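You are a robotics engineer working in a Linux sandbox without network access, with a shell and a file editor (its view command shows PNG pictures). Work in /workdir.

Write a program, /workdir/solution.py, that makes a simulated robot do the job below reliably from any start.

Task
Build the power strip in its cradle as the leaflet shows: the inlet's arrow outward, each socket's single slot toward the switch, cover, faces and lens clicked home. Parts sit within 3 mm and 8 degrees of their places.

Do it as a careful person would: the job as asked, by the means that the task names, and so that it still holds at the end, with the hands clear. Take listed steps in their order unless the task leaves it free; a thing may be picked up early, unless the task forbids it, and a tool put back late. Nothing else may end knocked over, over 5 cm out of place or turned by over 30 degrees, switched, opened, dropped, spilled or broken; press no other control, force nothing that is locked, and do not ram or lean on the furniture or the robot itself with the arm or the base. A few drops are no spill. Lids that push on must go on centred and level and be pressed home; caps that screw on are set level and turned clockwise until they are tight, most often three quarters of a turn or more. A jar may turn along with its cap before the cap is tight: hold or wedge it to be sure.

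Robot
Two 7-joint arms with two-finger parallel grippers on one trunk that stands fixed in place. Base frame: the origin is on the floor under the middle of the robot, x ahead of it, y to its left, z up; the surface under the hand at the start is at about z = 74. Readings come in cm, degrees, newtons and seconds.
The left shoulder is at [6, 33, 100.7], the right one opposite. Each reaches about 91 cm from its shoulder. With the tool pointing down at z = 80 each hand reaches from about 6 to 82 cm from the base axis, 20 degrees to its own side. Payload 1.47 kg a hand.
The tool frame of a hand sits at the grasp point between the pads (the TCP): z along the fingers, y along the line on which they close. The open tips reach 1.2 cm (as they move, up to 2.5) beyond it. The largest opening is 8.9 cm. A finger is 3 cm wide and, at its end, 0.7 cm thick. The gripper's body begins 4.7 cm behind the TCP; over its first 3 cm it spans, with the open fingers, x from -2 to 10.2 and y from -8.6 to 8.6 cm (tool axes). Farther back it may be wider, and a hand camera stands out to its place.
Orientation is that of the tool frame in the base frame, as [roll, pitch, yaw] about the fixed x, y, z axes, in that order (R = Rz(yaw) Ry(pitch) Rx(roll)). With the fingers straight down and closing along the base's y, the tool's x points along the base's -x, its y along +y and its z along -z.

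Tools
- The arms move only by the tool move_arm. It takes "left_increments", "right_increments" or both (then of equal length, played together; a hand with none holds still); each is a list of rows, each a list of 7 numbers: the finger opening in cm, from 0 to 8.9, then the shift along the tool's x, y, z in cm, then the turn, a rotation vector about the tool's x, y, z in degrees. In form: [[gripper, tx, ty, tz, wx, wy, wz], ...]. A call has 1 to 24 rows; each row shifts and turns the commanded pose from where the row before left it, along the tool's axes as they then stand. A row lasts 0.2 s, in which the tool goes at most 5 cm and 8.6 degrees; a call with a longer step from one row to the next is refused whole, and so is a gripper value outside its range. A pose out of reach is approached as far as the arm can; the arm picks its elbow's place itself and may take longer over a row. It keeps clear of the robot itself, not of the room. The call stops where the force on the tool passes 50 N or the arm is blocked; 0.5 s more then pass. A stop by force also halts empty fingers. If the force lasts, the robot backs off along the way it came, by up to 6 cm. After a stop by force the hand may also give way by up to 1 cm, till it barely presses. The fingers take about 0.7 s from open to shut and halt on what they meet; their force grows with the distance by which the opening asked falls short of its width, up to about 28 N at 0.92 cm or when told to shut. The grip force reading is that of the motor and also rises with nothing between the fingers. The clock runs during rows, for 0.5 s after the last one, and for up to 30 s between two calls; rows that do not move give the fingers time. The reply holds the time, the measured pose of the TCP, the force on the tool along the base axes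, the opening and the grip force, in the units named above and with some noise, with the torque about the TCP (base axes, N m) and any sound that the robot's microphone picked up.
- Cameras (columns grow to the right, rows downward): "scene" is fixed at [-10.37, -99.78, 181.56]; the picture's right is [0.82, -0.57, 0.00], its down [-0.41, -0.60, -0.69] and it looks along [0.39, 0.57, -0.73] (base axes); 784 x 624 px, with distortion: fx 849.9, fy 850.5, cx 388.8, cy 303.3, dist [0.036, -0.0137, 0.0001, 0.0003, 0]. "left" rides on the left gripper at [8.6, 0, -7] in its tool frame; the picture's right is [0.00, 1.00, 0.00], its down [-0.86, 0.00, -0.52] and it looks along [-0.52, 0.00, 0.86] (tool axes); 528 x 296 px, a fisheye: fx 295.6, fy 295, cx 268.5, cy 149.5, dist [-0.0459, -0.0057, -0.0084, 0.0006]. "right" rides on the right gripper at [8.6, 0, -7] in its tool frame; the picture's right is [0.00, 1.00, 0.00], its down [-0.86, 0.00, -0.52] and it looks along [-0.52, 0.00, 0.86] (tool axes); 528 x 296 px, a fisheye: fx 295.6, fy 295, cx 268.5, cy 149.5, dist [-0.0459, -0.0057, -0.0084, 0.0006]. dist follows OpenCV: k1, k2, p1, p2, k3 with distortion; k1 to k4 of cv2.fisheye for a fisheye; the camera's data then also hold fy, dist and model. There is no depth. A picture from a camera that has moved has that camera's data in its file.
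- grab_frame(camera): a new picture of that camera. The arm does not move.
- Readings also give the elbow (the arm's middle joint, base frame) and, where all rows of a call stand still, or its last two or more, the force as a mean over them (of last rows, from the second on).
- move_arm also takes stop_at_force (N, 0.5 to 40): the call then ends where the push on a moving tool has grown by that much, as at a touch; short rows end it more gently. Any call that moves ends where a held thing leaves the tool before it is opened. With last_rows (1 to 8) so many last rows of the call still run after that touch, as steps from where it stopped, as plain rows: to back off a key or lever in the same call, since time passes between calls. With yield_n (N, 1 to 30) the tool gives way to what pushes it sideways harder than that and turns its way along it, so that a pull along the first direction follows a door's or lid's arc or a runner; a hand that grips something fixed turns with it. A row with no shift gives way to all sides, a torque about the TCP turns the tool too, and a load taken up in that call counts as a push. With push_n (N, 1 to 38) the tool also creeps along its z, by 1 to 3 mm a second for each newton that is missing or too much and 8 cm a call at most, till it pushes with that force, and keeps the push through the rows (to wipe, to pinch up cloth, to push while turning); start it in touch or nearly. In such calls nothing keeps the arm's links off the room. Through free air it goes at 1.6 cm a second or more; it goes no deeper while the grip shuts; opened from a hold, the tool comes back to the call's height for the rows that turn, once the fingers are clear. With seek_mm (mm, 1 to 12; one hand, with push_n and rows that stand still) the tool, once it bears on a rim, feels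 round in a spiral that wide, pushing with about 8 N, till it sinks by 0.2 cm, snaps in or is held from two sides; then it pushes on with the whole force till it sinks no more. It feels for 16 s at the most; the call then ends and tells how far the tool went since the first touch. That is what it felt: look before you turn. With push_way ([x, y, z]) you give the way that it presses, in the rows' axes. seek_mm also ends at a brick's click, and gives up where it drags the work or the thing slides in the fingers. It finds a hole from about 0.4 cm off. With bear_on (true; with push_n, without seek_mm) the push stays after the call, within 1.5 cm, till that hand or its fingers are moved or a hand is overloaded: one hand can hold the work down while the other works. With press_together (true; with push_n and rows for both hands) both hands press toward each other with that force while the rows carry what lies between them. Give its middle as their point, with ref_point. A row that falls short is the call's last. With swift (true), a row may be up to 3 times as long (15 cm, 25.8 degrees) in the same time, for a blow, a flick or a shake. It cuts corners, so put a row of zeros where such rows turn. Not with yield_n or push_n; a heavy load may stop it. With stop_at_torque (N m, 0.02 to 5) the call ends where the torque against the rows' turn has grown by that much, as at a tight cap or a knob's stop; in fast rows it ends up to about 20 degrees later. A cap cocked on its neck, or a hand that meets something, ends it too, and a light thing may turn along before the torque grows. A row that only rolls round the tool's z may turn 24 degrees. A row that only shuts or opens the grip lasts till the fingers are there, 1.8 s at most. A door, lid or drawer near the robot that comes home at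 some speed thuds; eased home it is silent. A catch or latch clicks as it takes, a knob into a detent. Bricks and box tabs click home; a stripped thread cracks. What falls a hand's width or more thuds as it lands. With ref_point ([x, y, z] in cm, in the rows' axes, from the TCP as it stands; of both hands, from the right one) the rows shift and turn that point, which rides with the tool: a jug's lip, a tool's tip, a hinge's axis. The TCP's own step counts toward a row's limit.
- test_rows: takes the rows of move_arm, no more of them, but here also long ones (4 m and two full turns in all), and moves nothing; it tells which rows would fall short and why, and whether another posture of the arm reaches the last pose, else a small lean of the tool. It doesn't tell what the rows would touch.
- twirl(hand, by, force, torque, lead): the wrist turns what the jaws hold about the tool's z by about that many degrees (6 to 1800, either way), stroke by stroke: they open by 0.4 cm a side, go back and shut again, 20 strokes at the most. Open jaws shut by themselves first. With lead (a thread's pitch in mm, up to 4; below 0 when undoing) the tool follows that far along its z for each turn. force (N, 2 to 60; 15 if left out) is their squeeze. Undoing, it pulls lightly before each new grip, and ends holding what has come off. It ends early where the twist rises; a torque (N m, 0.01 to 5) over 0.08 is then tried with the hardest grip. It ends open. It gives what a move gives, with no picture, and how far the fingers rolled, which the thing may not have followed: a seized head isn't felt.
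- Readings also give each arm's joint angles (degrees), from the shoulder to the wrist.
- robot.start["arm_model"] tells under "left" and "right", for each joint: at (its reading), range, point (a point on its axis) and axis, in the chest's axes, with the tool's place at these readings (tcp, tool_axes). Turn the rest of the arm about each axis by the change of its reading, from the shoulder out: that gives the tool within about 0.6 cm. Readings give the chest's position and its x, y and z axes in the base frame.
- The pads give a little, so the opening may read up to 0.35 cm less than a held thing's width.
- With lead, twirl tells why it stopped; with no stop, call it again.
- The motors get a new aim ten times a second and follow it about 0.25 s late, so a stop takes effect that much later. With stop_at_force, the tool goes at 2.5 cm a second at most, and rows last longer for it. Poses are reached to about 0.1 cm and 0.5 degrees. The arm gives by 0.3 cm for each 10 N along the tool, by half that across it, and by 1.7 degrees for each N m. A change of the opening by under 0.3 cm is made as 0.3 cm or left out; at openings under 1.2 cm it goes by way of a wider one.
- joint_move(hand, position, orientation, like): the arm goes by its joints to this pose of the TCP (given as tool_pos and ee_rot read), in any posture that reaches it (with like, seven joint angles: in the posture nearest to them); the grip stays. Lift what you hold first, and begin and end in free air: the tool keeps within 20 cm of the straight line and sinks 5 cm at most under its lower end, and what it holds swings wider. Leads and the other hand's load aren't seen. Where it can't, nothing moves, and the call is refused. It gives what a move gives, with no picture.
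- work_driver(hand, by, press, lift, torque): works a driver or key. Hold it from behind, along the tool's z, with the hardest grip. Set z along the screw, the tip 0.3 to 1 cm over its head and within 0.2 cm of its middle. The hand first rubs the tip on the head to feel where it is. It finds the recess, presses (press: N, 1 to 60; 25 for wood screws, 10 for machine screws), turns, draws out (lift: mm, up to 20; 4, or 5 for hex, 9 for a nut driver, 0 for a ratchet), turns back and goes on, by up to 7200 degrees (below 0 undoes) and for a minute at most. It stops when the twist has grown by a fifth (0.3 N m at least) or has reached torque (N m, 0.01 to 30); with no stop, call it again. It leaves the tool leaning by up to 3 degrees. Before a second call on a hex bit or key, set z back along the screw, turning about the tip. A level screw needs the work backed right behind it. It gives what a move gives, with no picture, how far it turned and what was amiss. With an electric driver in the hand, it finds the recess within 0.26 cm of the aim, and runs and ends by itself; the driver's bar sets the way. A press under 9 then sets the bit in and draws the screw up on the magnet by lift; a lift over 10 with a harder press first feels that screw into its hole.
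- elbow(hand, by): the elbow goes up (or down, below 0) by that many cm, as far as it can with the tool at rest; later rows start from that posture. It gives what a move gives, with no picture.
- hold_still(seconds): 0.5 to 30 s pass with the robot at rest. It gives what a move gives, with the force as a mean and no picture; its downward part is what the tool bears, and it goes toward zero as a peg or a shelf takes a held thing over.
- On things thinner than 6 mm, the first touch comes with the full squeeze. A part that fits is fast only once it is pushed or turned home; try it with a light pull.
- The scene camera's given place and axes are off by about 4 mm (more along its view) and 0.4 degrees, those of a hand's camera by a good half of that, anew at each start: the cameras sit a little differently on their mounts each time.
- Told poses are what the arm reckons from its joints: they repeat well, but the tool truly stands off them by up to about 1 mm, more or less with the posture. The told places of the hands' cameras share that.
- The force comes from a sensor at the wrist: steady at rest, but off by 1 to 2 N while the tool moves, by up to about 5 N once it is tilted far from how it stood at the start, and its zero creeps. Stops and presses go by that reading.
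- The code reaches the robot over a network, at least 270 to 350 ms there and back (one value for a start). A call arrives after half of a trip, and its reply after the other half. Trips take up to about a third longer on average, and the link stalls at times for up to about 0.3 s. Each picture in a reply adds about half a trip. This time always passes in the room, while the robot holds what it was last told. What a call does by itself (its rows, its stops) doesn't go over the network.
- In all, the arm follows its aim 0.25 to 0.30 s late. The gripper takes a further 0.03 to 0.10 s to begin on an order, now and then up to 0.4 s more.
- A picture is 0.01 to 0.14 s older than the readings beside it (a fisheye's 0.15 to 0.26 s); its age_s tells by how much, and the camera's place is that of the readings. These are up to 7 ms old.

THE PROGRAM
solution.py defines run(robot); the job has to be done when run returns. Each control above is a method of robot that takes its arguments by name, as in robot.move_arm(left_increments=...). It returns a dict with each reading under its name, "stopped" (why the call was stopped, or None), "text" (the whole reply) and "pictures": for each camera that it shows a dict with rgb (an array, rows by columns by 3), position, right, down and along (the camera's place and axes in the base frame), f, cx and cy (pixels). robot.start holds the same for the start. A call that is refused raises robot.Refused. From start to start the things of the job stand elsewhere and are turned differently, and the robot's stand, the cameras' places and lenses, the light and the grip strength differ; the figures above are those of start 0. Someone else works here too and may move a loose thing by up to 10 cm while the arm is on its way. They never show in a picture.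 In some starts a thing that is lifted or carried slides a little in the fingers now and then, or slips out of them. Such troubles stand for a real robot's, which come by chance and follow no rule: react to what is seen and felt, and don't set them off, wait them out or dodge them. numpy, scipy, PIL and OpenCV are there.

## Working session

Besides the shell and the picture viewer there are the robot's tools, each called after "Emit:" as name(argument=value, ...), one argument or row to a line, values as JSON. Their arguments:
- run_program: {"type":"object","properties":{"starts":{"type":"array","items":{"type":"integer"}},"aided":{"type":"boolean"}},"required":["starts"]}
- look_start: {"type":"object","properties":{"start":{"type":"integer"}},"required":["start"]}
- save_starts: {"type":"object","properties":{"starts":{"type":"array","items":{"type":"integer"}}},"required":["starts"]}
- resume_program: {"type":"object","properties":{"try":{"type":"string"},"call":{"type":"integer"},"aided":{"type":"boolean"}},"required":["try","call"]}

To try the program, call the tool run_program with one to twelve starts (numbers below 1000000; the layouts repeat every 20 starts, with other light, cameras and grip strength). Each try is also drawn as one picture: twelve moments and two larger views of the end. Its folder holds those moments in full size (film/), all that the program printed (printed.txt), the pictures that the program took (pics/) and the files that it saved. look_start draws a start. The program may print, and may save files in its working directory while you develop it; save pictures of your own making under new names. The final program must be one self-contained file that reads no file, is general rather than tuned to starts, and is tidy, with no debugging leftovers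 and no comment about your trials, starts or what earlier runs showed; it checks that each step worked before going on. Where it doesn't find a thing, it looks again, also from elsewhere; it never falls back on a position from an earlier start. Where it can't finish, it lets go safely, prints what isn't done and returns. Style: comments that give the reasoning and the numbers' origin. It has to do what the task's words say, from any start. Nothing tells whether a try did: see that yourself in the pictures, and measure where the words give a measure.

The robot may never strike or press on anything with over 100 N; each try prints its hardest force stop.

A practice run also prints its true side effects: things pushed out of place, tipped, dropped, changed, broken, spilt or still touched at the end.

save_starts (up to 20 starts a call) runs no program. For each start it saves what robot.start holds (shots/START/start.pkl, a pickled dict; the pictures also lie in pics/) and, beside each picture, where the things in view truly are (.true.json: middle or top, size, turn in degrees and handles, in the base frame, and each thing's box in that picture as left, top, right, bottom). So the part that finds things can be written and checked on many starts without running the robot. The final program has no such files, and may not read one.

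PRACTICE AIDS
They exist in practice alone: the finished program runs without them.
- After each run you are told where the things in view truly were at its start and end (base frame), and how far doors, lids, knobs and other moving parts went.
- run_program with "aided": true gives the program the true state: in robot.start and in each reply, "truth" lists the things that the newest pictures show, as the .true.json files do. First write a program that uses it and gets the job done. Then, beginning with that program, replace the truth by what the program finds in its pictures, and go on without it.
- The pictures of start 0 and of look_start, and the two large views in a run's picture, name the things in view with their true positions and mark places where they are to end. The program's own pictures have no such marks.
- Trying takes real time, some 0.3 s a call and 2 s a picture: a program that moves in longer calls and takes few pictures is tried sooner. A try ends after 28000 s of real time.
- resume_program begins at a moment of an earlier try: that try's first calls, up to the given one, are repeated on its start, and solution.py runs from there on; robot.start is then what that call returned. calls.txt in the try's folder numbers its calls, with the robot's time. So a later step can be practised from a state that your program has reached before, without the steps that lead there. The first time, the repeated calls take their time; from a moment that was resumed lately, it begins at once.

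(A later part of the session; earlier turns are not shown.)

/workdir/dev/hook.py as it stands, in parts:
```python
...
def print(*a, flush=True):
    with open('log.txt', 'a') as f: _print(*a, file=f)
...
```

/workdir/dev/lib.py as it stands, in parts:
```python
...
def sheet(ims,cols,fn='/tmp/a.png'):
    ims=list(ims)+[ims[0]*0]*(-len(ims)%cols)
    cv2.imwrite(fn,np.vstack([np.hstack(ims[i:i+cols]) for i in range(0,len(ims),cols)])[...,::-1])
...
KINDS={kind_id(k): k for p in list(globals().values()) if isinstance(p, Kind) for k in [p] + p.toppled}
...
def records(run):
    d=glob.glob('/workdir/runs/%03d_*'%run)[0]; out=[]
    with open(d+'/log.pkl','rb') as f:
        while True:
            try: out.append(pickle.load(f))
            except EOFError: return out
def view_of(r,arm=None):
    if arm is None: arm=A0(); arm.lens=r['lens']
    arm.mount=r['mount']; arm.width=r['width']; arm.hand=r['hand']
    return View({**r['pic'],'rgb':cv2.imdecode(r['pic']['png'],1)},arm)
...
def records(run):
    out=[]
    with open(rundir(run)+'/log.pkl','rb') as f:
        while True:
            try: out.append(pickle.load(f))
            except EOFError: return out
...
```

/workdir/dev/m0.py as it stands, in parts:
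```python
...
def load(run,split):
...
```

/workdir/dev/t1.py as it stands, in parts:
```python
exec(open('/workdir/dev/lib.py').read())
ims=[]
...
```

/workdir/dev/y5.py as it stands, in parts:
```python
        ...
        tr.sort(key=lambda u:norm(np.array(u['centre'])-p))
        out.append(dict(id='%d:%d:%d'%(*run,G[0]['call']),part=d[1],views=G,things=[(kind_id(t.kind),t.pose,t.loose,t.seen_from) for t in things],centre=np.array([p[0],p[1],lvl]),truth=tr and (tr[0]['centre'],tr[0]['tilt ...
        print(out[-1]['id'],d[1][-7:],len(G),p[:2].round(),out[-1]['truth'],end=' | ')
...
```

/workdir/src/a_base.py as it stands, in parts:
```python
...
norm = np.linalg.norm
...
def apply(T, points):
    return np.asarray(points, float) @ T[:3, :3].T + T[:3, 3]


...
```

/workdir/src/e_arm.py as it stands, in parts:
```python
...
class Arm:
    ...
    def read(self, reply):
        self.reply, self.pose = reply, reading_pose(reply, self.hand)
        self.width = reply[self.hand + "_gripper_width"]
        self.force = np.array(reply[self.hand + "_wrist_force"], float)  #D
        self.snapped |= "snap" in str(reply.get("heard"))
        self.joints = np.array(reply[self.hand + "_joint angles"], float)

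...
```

Emit:
run_program(
  starts=[0,1,2,3,4,5,6,7,8,9,10,11],
  aided=true,
)

```text
start 0: the program ran to its end; ended at 970 s after 454 calls; force stops 0; side effects: none; picture: runs/032_start0/film.png
truly, at the start (base frame, cm): lower shell middle [40.3, -25.5, 74.9], turned -87.0 degrees; contact rail middle [58.4, -50.0, 75.2], turned -7.0 degrees; contact rail middle [57.9, -53.8, 75.2], turned -7.0 degrees; mains inlet middle [61.4, 33.9, 75.5], turned 78.0 degrees; rocker switch middle [52.7, 10.0, 76.2], turned -101.0 degrees; sleeved resistor middle [67.9, 30.0, 74.5], turned 147.0 degrees; contact block middle [42.5, 17.1, 75.0], turned 23.0 degrees; safety shutter middle [48.5, 39.6, 74.6], turned -105.0 degrees; contact block middle [45.3, -4.8, 75.0], turned 168.0 degrees; safety shutter middle [67.7, 25.3, 74.6], turned 52.0 degrees; contact block middle [75.3, -11.7, 75.0], turned 23.0 degrees; safety shutter middle [43.1, 24.2, 74.6], turned 93.0 degrees; contact block middle [41.3, 8.3, 75.0], turned -60.0 degrees; safety shutter middle [66.9, 20.4, 74.6], turned -70.0 degrees; strip cover middle [67.7, -8.0, 75.5], turned -91.0 degrees; socket face middle [74.0, -33.1, 74.7], turned -24.0 degrees
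truly, at the end (base frame, cm): lower shell middle [56.8, -13.4, 75.7], turned -90.0 degrees; contact rail middle [54.9, -18.4, 75.9], turned 90.0 degrees; contact rail middle [58.6, -18.4, 75.9], turned 90.0 degrees; mains inlet middle [56.8, 0.8, 76.6], turned -90.0 degrees; rocker switch middle [56.8, -3.3, 77.3], turned -90.0 degrees; sleeved resistor middle [56.8, -6.6, 76.4], turned 90.0 degrees; contact block middle [56.7, -21.2, 76.1], turned -90.0 degrees; safety shutter middle [56.8, -21.2, 77.5], turned 90.0 degrees; contact block middle [56.7, -26.4, 76.1], turned 90.0 degrees; safety shutter middle [56.7, -10.8, 77.5], turned 90.0 degrees; contact block middle [56.7, -10.8, 76.1], turned 90.0 degrees; safety shutter middle [56.7, -26.4, 77.5], turned -91.0 degrees; contact block middle [56.7, -16.1, 76.1], turned -90.0 degrees; safety shutter middle [56.7, -16.1, 77.5], turned -91.0 degrees; strip cover middle [68.9, -11.2, 75.5], turned -91.0 degrees; socket face middle [74.0, -33.1, 74.7], turned -24.0 degrees
LOST 14 cover ['cover 0 [ 56.78 ']

start 1: the program ran to its end; ended at 349 s after 159 calls; force stops 0; side effects: none; picture: runs/032_start1/film.png
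truly, at the start (base frame, cm): lower shell middle [36.4, -7.9, 74.9], turned -85.0 degrees; contact rail middle [44.1, -31.0, 75.2], turned 2.0 degrees; contact rail middle [44.3, -34.8, 75.2], turned 2.0 degrees; mains inlet middle [28.9, 1.9, 75.5], turned 2.0 degrees; rocker switch middle [58.2, 24.8, 76.2], turned -121.0 degrees; sleeved resistor middle [29.4, 40.7, 74.5], turned 41.0 degrees; contact block middle [34.1, 22.4, 75.0], turned 169.0 degrees; safety shutter middle [29.2, 20.1, 74.6], turned -179.0 degrees; contact block middle [60.6, 36.6, 75.0], turned 26.0 degrees; safety shutter middle [37.6, 32.3, 74.6], turned -66.0 degrees; contact block middle [64.1, 29.8, 75.0], turned -28.0 degrees; safety shutter middle [38.9, 42.3, 74.6], turned 113.0 degrees; contact block middle [40.5, 20.6, 75.0], turned -63.0 degrees; safety shutter middle [46.8, 20.3, 74.6], turned -148.0 degrees; strip cover middle [57.1, -1.5, 75.5], turned 92.0 degrees; socket face middle [52.0, -40.3, 74.7], turned -113.0 degrees
truly, at the end (base frame, cm): lower shell middle [46.8, -3.4, 75.7], turned -90.0 degrees; contact rail middle [44.9, -8.4, 75.9], turned -90.0 degrees; contact rail middle [37.8, -15.7, 74.8], turned -89.0 degrees; mains inlet middle [28.9, 1.9, 75.5], turned 2.0 degrees; rocker switch middle [58.2, 24.8, 76.2], turned -121.0 degrees; sleeved resistor middle [29.4, 40.7, 74.5], turned 41.0 degrees; contact block middle [34.1, 22.4, 75.0], turned 169.0 degrees; safety shutter middle [29.2, 20.1, 74.6], turned -179.0 degrees; contact block middle [60.6, 36.6, 75.0], turned 26.0 degrees; safety shutter middle [37.6, 32.3, 74.6], turned -66.0 degrees; contact block middle [64.1, 29.8, 75.0], turned -28.0 degrees; safety shutter middle [38.9, 42.3, 74.6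], turned 113.0 degrees; contact block middle [40.5, 20.6, 75.0], turned -63.0 degrees; safety shutter middle [46.8, 20.3, 74.6], turned -148.0 degrees; strip cover middle [57.1, -1.5, 75.5], turned 92.0 degrees; socket face middle [52.0, -40.3, 74.7], turned -113.0 degrees
LOST 2 rail ['rail 2 [45.   -8', 'rail 3 [48.8  -8']

start 2: the program ran to its end; ended at 862 s after 386 calls; force stops 0; side effects: none; picture: runs/032_start2/film.png
truly, at the start (base frame, cm): lower shell middle [39.1, -7.8, 74.9], turned -98.0 degrees; contact rail middle [58.1, -39.6, 75.2], turned 0.0 degrees; contact rail middle [58.1, -43.4, 75.2], turned 0.0 degrees; mains inlet middle [55.2, 16.8, 75.5], turned 118.0 degrees; rocker switch middle [31.2, -9.0, 76.2], turned 176.0 degrees; sleeved resistor middle [60.3, 26.5, 74.5], turned -128.0 degrees; contact block middle [44.7, 28.0, 75.0], turned 40.0 degrees; safety shutter middle [31.4, 5.0, 74.6], turned 110.0 degrees; contact block middle [65.9, 13.9, 75.0], turned 44.0 degrees; safety shutter middle [76.9, 14.9, 74.6], turned 32.0 degrees; contact block middle [40.7, 15.2, 75.0], turned 75.0 degrees; safety shutter middle [53.4, 25.0, 74.6], turned -41.0 degrees; contact block middle [46.6, 18.0, 75.0], turned 171.0 degrees; safety shutter middle [79.7, 22.9, 74.6], turned -152.0 degrees; strip cover middle [63.8, -10.9, 75.5], turned -96.0 degrees; socket face middle [33.8, -36.5, 74.7], turned 110.0 degrees
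truly, at the end (base frame, cm): lower shell middle [51.8, -13.4, 75.7], turned -90.0 degrees; contact rail middle [53.7, -18.5, 75.9], turned -90.0 degrees; contact rail middle [49.9, -18.4, 75.9], turned -90.0 degrees; mains inlet middle [51.9, 0.7, 76.6], turned -90.0 degrees; rocker switch middle [51.9, -3.2, 77.3], turned -90.0 degrees; sleeved resistor middle [51.8, -6.6, 76.4], turned -90.0 degrees; contact block middle [51.8, -10.8, 76.1], turned 90.0 degrees; safety shutter middle [51.9, -26.4, 77.5], turned -90.0 degrees; contact block middle [51.9, -16.0, 76.1], turned 90.0 degrees; safety shutter middle [51.8, -16.1, 77.5], turned -90.0 degrees; contact block middle [51.9, -26.4, 76.1], turned 90.0 degrees; safety shutter middle [51.9, -21.2, 77.5], turned -91.0 degrees; contact block middle [51.8, -21.2, 76.1], turned -90.0 degrees; safety shutter middle [51.9, -10.9, 77.5], turned 90.0 degrees; strip cover middle [51.8, -13.4, 77.5], turned -90.0 degrees; socket face middle [33.8, -36.5, 74.7], turned 110.0 degrees
real 923 cpu 72 steps 15 []

start 3: the program ran to its end; ended at 326 s after 141 calls; force stops 0; side effects: none; picture: runs/032_start3/film.png
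truly, at the start (base frame, cm): lower shell middle [26.0, -27.6, 74.9], turned -87.0 degrees; contact rail middle [43.1, -54.0, 75.2], turned -8.0 degrees; contact rail middle [42.6, -57.8, 75.2], turned -8.0 degrees; mains inlet middle [33.8, -3.4, 75.5], turned 162.0 degrees; rocker switch middle [24.5, 29.6, 76.2], turned 13.0 degrees; sleeved resistor middle [28.5, 2.5, 74.5], turned -120.0 degrees; contact block middle [46.6, 17.9, 75.0], turned 179.0 degrees; safety shutter middle [52.5, 8.7, 74.6], turned -156.0 degrees; contact block middle [68.3, 28.6, 75.0], turned 105.0 degrees; safety shutter middle [37.5, 21.6, 74.6], turned 12.0 degrees; contact block middle [28.7, 22.1, 75.0], turned 59.0 degrees; safety shutter middle [64.8, 16.3, 74.6], turned 15.0 degrees; contact block middle [52.7, 24.6, 75.0], turned 128.0 degrees; safety shutter middle [29.3, 10.5, 74.6], turned -177.0 degrees; strip cover middle [58.2, -6.5, 75.5], turned -89.0 degrees; socket face middle [31.9, -47.9, 74.7], turned 100.0 degrees
truly, at the end (base frame, cm): lower shell middle [33.9, -22.4, 76.0], turned -88.0 degrees; contact rail middle [43.1, -54.0, 75.2], turned -8.0 degrees; contact rail middle [42.6, -57.8, 75.2], turned -8.0 degrees; mains inlet middle [32.1, 3.9, 75.5], turned 173.0 degrees; rocker switch middle [24.5, 29.6, 76.2], turned 13.0 degrees; sleeved resistor middle [28.5, 2.5, 74.5], turned -120.0 degrees; contact block middle [46.6, 17.9, 75.0], turned 179.0 degrees; safety shutter middle [52.5, 8.7, 74.6], turned -156.0 degrees; contact block middle [68.3, 28.6, 75.0], turned 105.0 degrees; safety shutter middle [37.5, 21.6, 74.6], turned 12.0 degrees; contact block middle [28.7, 22.1, 75.0], turned 59.0 degrees; safety shutter middle [64.8, 16.3,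 74.6], turned 15.0 degrees; contact block middle [52.7, 24.6, 75.0], turned 128.0 degrees; safety shutter middle [29.3, 10.5, 74.6], turned -177.0 degrees; strip cover middle [58.2, -6.5, 75.5], turned -89.0 degrees; socket face middle [31.9, -47.9, 74.7], turned 100.0 degrees
real 449 cpu 77 steps 0 []

start 4: the program ran to its end; ended at 771 s after 350 calls; force stops 0; side effects: none; picture: runs/032_start4/film.png
truly, at the start (base frame, cm): lower shell middle [33.7, -12.0, 74.9], turned -88.0 degrees; contact rail middle [44.7, -50.5, 75.2], turned -10.0 degrees; contact rail middle [44.1, -54.3, 75.2], turned -10.0 degrees; mains inlet middle [32.0, 23.1, 75.5], turned 177.0 degrees; rocker switch middle [50.9, 23.2, 76.2], turned 38.0 degrees; sleeved resistor middle [41.9, 38.3, 74.5], turned 53.0 degrees; contact block middle [63.0, 26.0, 75.0], turned 22.0 degrees; safety shutter middle [36.9, 20.2, 74.6], turned 49.0 degrees; contact block middle [55.8, 12.1, 75.0], turned 19.0 degrees; safety shutter middle [56.7, 31.5, 74.6], turned -103.0 degrees; contact block middle [31.6, 29.9, 75.0], turned -39.0 degrees; safety shutter middle [69.7, 30.5, 74.6], turned 101.0 degrees; contact block middle [34.7, 13.1, 75.0], turned 91.0 degrees; safety shutter middle [41.7, 19.6, 74.6], turned 77.0 degrees; strip cover middle [60.3, -15.2, 75.5], turned 86.0 degrees; socket face middle [57.0, -60.4, 74.7], turned 15.0 degrees
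truly, at the end (base frame, cm): lower shell middle [46.8, -13.5, 75.7], turned -90.0 degrees; contact rail middle [45.0, -18.5, 75.9], turned 90.0 degrees; contact rail middle [48.8, -18.5, 75.9], turned 90.0 degrees; mains inlet middle [46.9, 0.8, 76.6], turned -90.0 degrees; rocker switch middle [46.9, -3.3, 77.3], turned 90.0 degrees; sleeved resistor middle [46.8, -6.6, 76.4], turned 90.0 degrees; contact block middle [46.9, -10.9, 76.1], turned 90.0 degrees; safety shutter middle [46.9, -26.4, 77.5], turned 90.0 degrees; contact block middle [46.8, -21.2, 76.1], turned 90.0 degrees; safety shutter middle [46.9, -16.0, 77.5], turned -90.0 degrees; contact block middle [46.9, -16.1, 76.1], turned -90.0 degrees; safety shutter middle [46.9, -10.9, 77.5], turned 90.0 degrees; contact block middle [46.9, -26.4, 76.2], turned 90.0 degrees; safety shutter middle [46.9, -21.3, 77.5], turned 90.0 degrees; strip cover middle [41.8, -19.5, 76.8], turned -85.0 degrees; socket face middle [57.0, -60.4, 74.7], turned 15.0 degrees
LOST 14 cover ['cover 3 [ 46.8  ']

start 5: the program ran to its end; ended at 478 s after 218 calls; force stops 1, the hardest at 50 N; side effects: none; picture: runs/032_start5/film.png
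truly, at the start (base frame, cm): lower shell middle [29.8, -7.1, 74.9], turned -92.0 degrees; contact rail middle [42.9, -41.6, 75.2], turned -12.0 degrees; contact rail middle [42.1, -45.3, 75.2], turned -12.0 degrees; mains inlet middle [55.7, 46.2, 75.5], turned 153.0 degrees; rocker switch middle [35.7, 43.0, 76.2], turned -104.0 degrees; sleeved resistor middle [46.9, 26.0, 74.5], turned -167.0 degrees; contact block middle [23.1, 4.5, 75.0], turned 110.0 degrees; safety shutter middle [35.4, 21.5, 74.6], turned 95.0 degrees; contact block middle [38.4, 26.4, 75.0], turned -4.0 degrees; safety shutter middle [41.4, 20.3, 74.6], turned -33.0 degrees; contact block middle [52.1, 28.6, 75.0], turned -11.0 degrees; safety shutter middle [28.3, 27.6, 74.6], turned 120.0 degrees; contact block middle [29.8, 33.9, 75.0], turned -109.0 degrees; safety shutter middle [47.9, 34.7, 74.6], turned 169.0 degrees; strip cover middle [56.1, -4.3, 75.5], turned 103.0 degrees; socket face middle [30.6, -54.2, 74.7], turned -179.0 degrees
truly, at the end (base frame, cm): lower shell middle [44.0, -2.0, 76.4], turned -90.0 degrees; contact rail middle [41.7, -23.7, 75.8], turned 76.0 degrees; contact rail middle [39.0, -8.1, 75.0], turned 97.0 degrees; rocker switch middle [35.7, 43.0, 76.2], turned -104.0 degrees; sleeved resistor middle [46.9, 26.0, 74.5], turned -167.0 degrees; contact block middle [23.1, 4.5, 75.0], turned 110.0 degrees; safety shutter middle [35.4, 21.5, 74.6], turned 95.0 degrees; contact block middle [38.4, 26.4, 75.0], turned -4.0 degrees; safety shutter middle [41.4, 20.3, 74.6], turned -33.0 degrees; contact block middle [52.1, 28.6, 75.0], turned -11.0 degrees; safety shutter middle [28.3, 27.6, 74.6], turned 120.0 degrees; contact block middle [29.8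, 33.9, 75.0], turned -109.0 degrees; safety shutter middle [47.9, 34.7, 74.6], turned 169.0 degrees; strip cover middle [56.1, -4.3, 75.5], turned 103.0 degrees; socket face middle [30.6, -54.2, 74.7], turned -179.0 degrees; socket face middle [25.5, -38.3, 74.7], turned 108.0 degrees
LOST 1 rail ['rail 3 [39.8  -8']

start 6: the program ran to its end; ended at 267 s after 115 calls; force stops 0; side effects: none; picture: runs/032_start6/film.png
truly, at the start (base frame, cm): lower shell middle [49.8, -8.0, 74.9], turned -90.0 degrees; contact rail middle [58.8, -41.0, 75.2], turned 0.0 degrees; contact rail middle [58.8, -44.8, 75.2], turned 0.0 degrees; mains inlet middle [55.2, 20.8, 75.5], turned 43.0 degrees; rocker switch middle [59.4, 35.8, 76.2], turned 142.0 degrees; sleeved resistor middle [85.9, 44.4, 74.5], turned 166.0 degrees; contact block middle [73.6, 13.7, 75.0], turned -157.0 degrees; safety shutter middle [80.2, 34.5, 74.6], turned 78.0 degrees; contact block middle [44.3, 38.3, 75.0], turned 154.0 degrees; safety shutter middle [66.6, 22.0, 74.6], turned -75.0 degrees; contact block middle [57.5, 45.6, 75.0], turned 148.0 degrees; safety shutter middle [74.4, 24.5, 74.6], turned -11.0 degrees; contact block middle [79.0, 10.3, 75.0], turned 105.0 degrees; safety shutter middle [70.1, 30.6, 74.6], turned -158.0 degrees; strip cover middle [73.9, -9.5, 75.5], turned 88.0 degrees; socket face middle [46.8, -29.1, 74.7], turned 89.0 degrees
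truly, at the end (base frame, cm): lower shell middle [61.8, -3.4, 75.7], turned -90.0 degrees; contact rail middle [58.8, -41.0, 75.2], turned 0.0 degrees; contact rail middle [59.4, -13.8, 76.9], turned -94.0 degrees; mains inlet middle [55.2, 20.8, 75.5], turned 43.0 degrees; rocker switch middle [59.4, 35.8, 76.2], turned 142.0 degrees; sleeved resistor middle [85.9, 44.4, 74.5], turned 166.0 degrees; contact block middle [73.6, 13.7, 75.0], turned -157.0 degrees; safety shutter middle [80.2, 34.5, 74.6], turned 78.0 degrees; contact block middle [44.3, 38.3, 75.0], turned 154.0 degrees; safety shutter middle [66.6, 22.0, 74.6], turned -75.0 degrees; contact block middle [57.5, 45.6, 75.0], turned 148.0 degrees; safety shutter middle [74.4, 24.5, 74.6], turned -11.0 degrees; contact block middle [79.0, 10.3, 75.0], turned 105.0 degrees; safety shutter middle [70.1, 30.6, 74.6], turned -158.0 degrees; strip cover middle [73.9, -9.5, 75.5], turned 88.0 degrees; socket face middle [46.8, -29.1, 74.7], turned 89.0 degrees
LOST 1 rail ['rail 1 [59.97 -8']

start 7: the program ran to its end; ended at 237 s after 111 calls; force stops 0; side effects: none; picture: runs/032_start7/film.png
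truly, at the start (base frame, cm): lower shell middle [30.6, -9.9, 74.9], turned -89.0 degrees; contact rail middle [44.2, -43.2, 75.2], turned 1.0 degrees; contact rail middle [44.3, -47.0, 75.2], turned 1.0 degrees; mains inlet middle [28.9, 9.8, 75.5], turned 64.0 degrees; rocker switch middle [26.4, 39.5, 76.2], turned -175.0 degrees; sleeved resistor middle [55.9, 25.4, 74.5], turned 159.0 degrees; contact block middle [40.3, 43.0, 75.0], turned 160.0 degrees; safety shutter middle [38.7, 35.9, 74.6], turned -118.0 degrees; contact block middle [56.1, 38.7, 75.0], turned -140.0 degrees; safety shutter middle [69.9, 24.2, 74.6], turned -28.0 degrees; contact block middle [50.1, 22.5, 75.0], turned -78.0 degrees; safety shutter middle [52.9, 10.5, 74.6], turned 163.0 degrees; contact block middle [62.3, 13.5, 75.0], turned -169.0 degrees; safety shutter middle [53.3, 17.6, 74.6], turned 125.0 degrees; strip cover middle [50.8, -11.0, 75.5], turned 94.0 degrees; socket face middle [35.4, -55.2, 74.7], turned -8.0 degrees
truly, at the end (base frame, cm): lower shell middle [36.9, -5.8, 75.9], turned -90.0 degrees; contact rail middle [44.2, -43.2, 75.2], turned 1.0 degrees; contact rail middle [44.3, -47.0, 75.2], turned 1.0 degrees; mains inlet middle [28.9, 9.8, 75.5], turned 64.0 degrees; rocker switch middle [26.4, 39.5, 76.2], turned -175.0 degrees; sleeved resistor middle [55.9, 25.4, 74.5], turned 159.0 degrees; contact block middle [40.3, 43.0, 75.0], turned 160.0 degrees; safety shutter middle [38.7, 35.9, 74.6], turned -118.0 degrees; contact block middle [56.1, 38.7, 75.0], turned -140.0 degrees; safety shutter middle [69.9, 24.2, 74.6], turned -28.0 degrees; contact block middle [50.1, 22.5, 75.0], turned -78.0 degrees; safety shutter middle [52.9, 10.5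, 74.6], turned 163.0 degrees; contact block middle [62.3, 13.5, 75.0], turned -169.0 degrees; safety shutter middle [53.3, 17.6, 74.6], turned 125.0 degrees; strip cover middle [50.8, -11.0, 75.5], turned 94.0 degrees; socket face middle [35.4, -55.2, 74.7], turned -8.0 degrees
real 331 cpu 57 steps 0 []

start 8: the program ran to its end; ended at 729 s after 334 calls; force stops 0; side effects: none; picture: runs/032_start8/film.png
truly, at the start (base frame, cm): lower shell middle [29.0, -9.6, 74.9], turned -92.0 degrees; contact rail middle [35.2, -46.6, 75.2], turned -1.0 degrees; contact rail middle [35.2, -50.4, 75.2], turned -1.0 degrees; mains inlet middle [65.5, 9.1, 75.5], turned -160.0 degrees; rocker switch middle [35.3, -10.3, 76.2], turned 77.0 degrees; sleeved resistor middle [25.3, 9.4, 74.5], turned -120.0 degrees; contact block middle [53.4, 41.6, 75.0], turned -7.0 degrees; safety shutter middle [50.6, 16.9, 74.6], turned -174.0 degrees; contact block middle [65.6, 26.3, 75.0], turned 0.0 degrees; safety shutter middle [57.7, 17.1, 74.6], turned 96.0 degrees; contact block middle [56.6, 29.7, 75.0], turned -125.0 degrees; safety shutter middle [36.0, 27.9, 74.6], turned 31.0 degrees; contact block middle [71.1, 15.1, 75.0], turned -38.0 degrees; safety shutter middle [52.3, 7.7, 74.6], turned 39.0 degrees; strip cover middle [54.0, -11.9, 75.5], turned -93.0 degrees; socket face middle [33.4, -34.2, 74.7], turned -133.0 degrees
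truly, at the end (base frame, cm): lower shell middle [41.8, -8.4, 75.7], turned -90.0 degrees; contact rail middle [43.6, -13.4, 75.9], turned -90.0 degrees; contact rail middle [39.9, -13.4, 75.9], turned -90.0 degrees; mains inlet middle [41.8, 5.8, 76.6], turned -90.0 degrees; rocker switch middle [41.9, 1.7, 77.3], turned 90.0 degrees; sleeved resistor middle [41.8, -1.7, 76.4], turned -90.0 degrees; contact block middle [41.8, -16.3, 76.1], turned 90.0 degrees; safety shutter middle [41.8, -16.2, 77.5], turned -90.0 degrees; contact block middle [41.7, -21.4, 76.1], turned 90.0 degrees; safety shutter middle [41.8, -11.1, 77.5], turned 90.0 degrees; contact block middle [41.8, -11.1, 76.1], turned -90.0 degrees; safety shutter middle [41.8, -21.4, 77.5], turned 90.0 degrees; contact block middle [41.8, -5.9, 76.1], turned -90.0 degrees; safety shutter middle [41.9, -5.9, 77.5], turned 90.0 degrees; strip cover middle [53.4, -9.5, 75.5], turned -90.0 degrees; socket face middle [33.4, -34.2, 74.7], turned -133.0 degrees
LOST 14 cover ['cover 2 [41.87 -']

start 9: the program ran to its end; ended at 863 s after 382 calls; force stops 0; side effects: none; picture: runs/032_start9/film.png
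truly, at the start (base frame, cm): lower shell middle [36.5, -21.0, 74.9], turned -92.0 degrees; contact rail middle [48.8, -55.6, 75.2], turned -7.0 degrees; contact rail middle [48.3, -59.3, 75.2], turned -7.0 degrees; mains inlet middle [34.7, 21.7, 75.5], turned 15.0 degrees; rocker switch middle [43.5, 15.8, 76.2], turned -90.0 degrees; sleeved resistor middle [44.3, 8.4, 74.5], turned 101.0 degrees; contact block middle [30.3, 5.0, 75.0], turned 26.0 degrees; safety shutter middle [59.7, 21.4, 74.6], turned 47.0 degrees; contact block middle [52.7, 4.0, 75.0], turned -169.0 degrees; safety shutter middle [57.9, 5.4, 74.6], turned -60.0 degrees; contact block middle [33.9, 0.0, 75.0], turned 14.0 degrees; safety shutter middle [53.3, 9.5, 74.6], turned 8.0 degrees; contact block middle [34.1, 14.8, 75.0], turned -154.0 degrees; safety shutter middle [66.5, 27.4, 74.6], turned -79.0 degrees; strip cover middle [59.8, -15.9, 75.5], turned -92.0 degrees; socket face middle [62.2, -39.7, 74.7], turned 13.0 degrees
truly, at the end (base frame, cm): lower shell middle [46.8, -18.5, 75.7], turned -90.0 degrees; contact rail middle [45.0, -23.5, 75.9], turned 90.0 degrees; contact rail middle [48.8, -23.4, 75.9], turned 90.0 degrees; mains inlet middle [46.8, -4.3, 76.6], turned -90.0 degrees; rocker switch middle [46.9, -8.2, 77.3], turned 90.0 degrees; sleeved resistor middle [46.9, -11.7, 76.4], turned 90.0 degrees; contact block middle [46.8, -26.3, 76.1], turned 90.0 degrees; safety shutter middle [46.9, -15.8, 77.5], turned 90.0 degrees; contact block middle [46.9, -15.8, 76.1], turned 90.0 degrees; safety shutter middle [46.9, -26.3, 77.5], turned 90.0 degrees; contact block middle [46.8, -31.4, 76.1], turned 90.0 degrees; safety shutter middle [46.9, -31.4, 77.5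], turned -90.0 degrees; contact block middle [46.9, -21.1, 76.1], turned -90.0 degrees; safety shutter middle [46.9, -21.1, 77.5], turned -90.0 degrees; strip cover middle [61.8, -17.1, 75.5], turned -91.0 degrees; socket face middle [62.2, -39.7, 74.7], turned 13.0 degrees
LOST 14 cover ['cover 1 [ 46.96 ']

start 10: the program ran to its end; ended at 984 s after 450 calls; force stops 0; side effects: none; picture: runs/032_start10/film.png
truly, at the start (base frame, cm): lower shell middle [41.6, -4.6, 74.9], turned 95.0 degrees; contact rail middle [47.9, -43.4, 75.2], turned -28.0 degrees; contact rail middle [46.1, -46.8, 75.2], turned -28.0 degrees; mains inlet middle [41.6, 18.9, 75.5], turned 32.0 degrees; rocker switch middle [74.2, 28.8, 76.2], turned -110.0 degrees; sleeved resistor middle [77.4, 19.7, 74.5], turned -66.0 degrees; contact block middle [52.9, 42.0, 75.0], turned 92.0 degrees; safety shutter middle [61.9, 29.3, 74.6], turned 20.0 degrees; contact block middle [67.3, 41.6, 75.0], turned 150.0 degrees; safety shutter middle [68.8, 20.1, 74.6], turned -79.0 degrees; contact block middle [45.5, 26.9, 75.0], turned 174.0 degrees; safety shutter middle [56.6, 27.5, 74.6], turned 148.0 degrees; contact block middle [52.3, 21.2, 75.0], turned -45.0 degrees; safety shutter middle [70.1, 6.0, 74.6], turned -166.0 degrees; strip cover middle [62.4, 2.0, 75.5], turned -93.0 degrees; socket face middle [33.0, -13.9, 74.7], turned -109.0 degrees
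truly, at the end (base frame, cm): lower shell middle [51.8, -3.4, 75.7], turned -90.0 degrees; contact rail middle [50.0, -8.5, 75.9], turned 90.0 degrees; contact rail middle [53.7, -8.5, 75.9], turned 90.0 degrees; mains inlet middle [51.8, 10.8, 76.6], turned -90.0 degrees; rocker switch middle [51.9, 6.7, 77.3], turned -90.0 degrees; sleeved resistor middle [51.8, 3.3, 76.4], turned -90.0 degrees; contact block middle [51.9, -6.0, 76.1], turned 90.0 degrees; safety shutter middle [51.8, -11.3, 77.5], turned 90.0 degrees; contact block middle [51.8, -16.5, 76.1], turned 90.0 degrees; safety shutter middle [51.9, -6.0, 77.5], turned -90.0 degrees; contact block middle [51.9, -0.9, 76.1], turned -90.0 degrees; safety shutter middle [51.8, -16.5, 77.5], turned 90.0 degrees; contact block middle [51.8, -11.3, 76.1], turned -90.0 degrees; safety shutter middle [51.9, -0.9, 77.5], turned -90.0 degrees; strip cover middle [59.1, 2.8, 76.0], turned -88.0 degrees; socket face middle [33.0, -13.9, 74.7], turned -109.0 degrees
LOST 14 cover ['cover 3 [51.89 -']

start 11: the program ran to its end; ended at 721 s after 343 calls; force stops 0; side effects: none; picture: runs/032_start11/film.png
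truly, at the start (base frame, cm): lower shell middle [37.0, -0.3, 74.9], turned 84.0 degrees; contact rail middle [56.2, -41.0, 75.2], turned 2.0 degrees; contact rail middle [56.3, -44.8, 75.2], turned 2.0 degrees; mains inlet middle [47.6, 40.0, 75.5], turned 18.0 degrees; rocker switch middle [42.6, 44.8, 76.2], turned 55.0 degrees; sleeved resistor middle [70.9, 7.9, 74.5], turned -65.0 degrees; contact block middle [38.5, 35.6, 75.0], turned 54.0 degrees; safety shutter middle [45.5, 28.7, 74.6], turned -173.0 degrees; contact block middle [62.9, 27.8, 75.0], turned 31.0 degrees; safety shutter middle [81.1, 20.5, 74.6], turned 90.0 degrees; contact block middle [53.8, 33.7, 75.0], turned 92.0 degrees; safety shutter middle [59.1, 36.4, 74.6], turned -30.0 degrees; contact block middle [47.0, 18.5, 75.0], turned 67.0 degrees; safety shutter middle [54.8, 23.6, 74.6], turned 92.0 degrees; strip cover middle [63.5, -4.5, 75.5], turned -91.0 degrees; socket face middle [54.3, -31.0, 74.7], turned 3.0 degrees
truly, at the end (base frame, cm): lower shell middle [51.8, -3.4, 75.7], turned -90.0 degrees; contact rail middle [53.7, -8.4, 75.9], turned -90.0 degrees; contact rail middle [49.9, -8.4, 75.9], turned -90.0 degrees; mains inlet middle [51.9, 10.8, 76.6], turned -90.0 degrees; rocker switch middle [51.9, 6.8, 77.3], turned 90.0 degrees; sleeved resistor middle [51.8, 3.3, 76.4], turned 90.0 degrees; contact block middle [51.9, -11.2, 76.1], turned -90.0 degrees; safety shutter middle [51.8, -6.0, 77.5], turned 89.0 degrees; contact block middle [51.8, -16.4, 76.1], turned 90.0 degrees; safety shutter middle [51.9, -0.8, 77.5], turned 90.0 degrees; contact block middle [51.8, -6.0, 76.1], turned 90.0 degrees; safety shutter middle [51.9, -16.5, 77.5], turned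 -90.0 degrees; contact block middle [51.8, -0.8, 76.1], turned 90.0 degrees; safety shutter middle [51.9, -11.2, 77.5], turned 90.0 degrees; strip cover middle [51.8, -3.4, 77.5], turned -90.0 degrees; socket face middle [54.3, -31.0, 74.7], turned 3.0 degrees
real 781 cpu 61 steps 15 []
```

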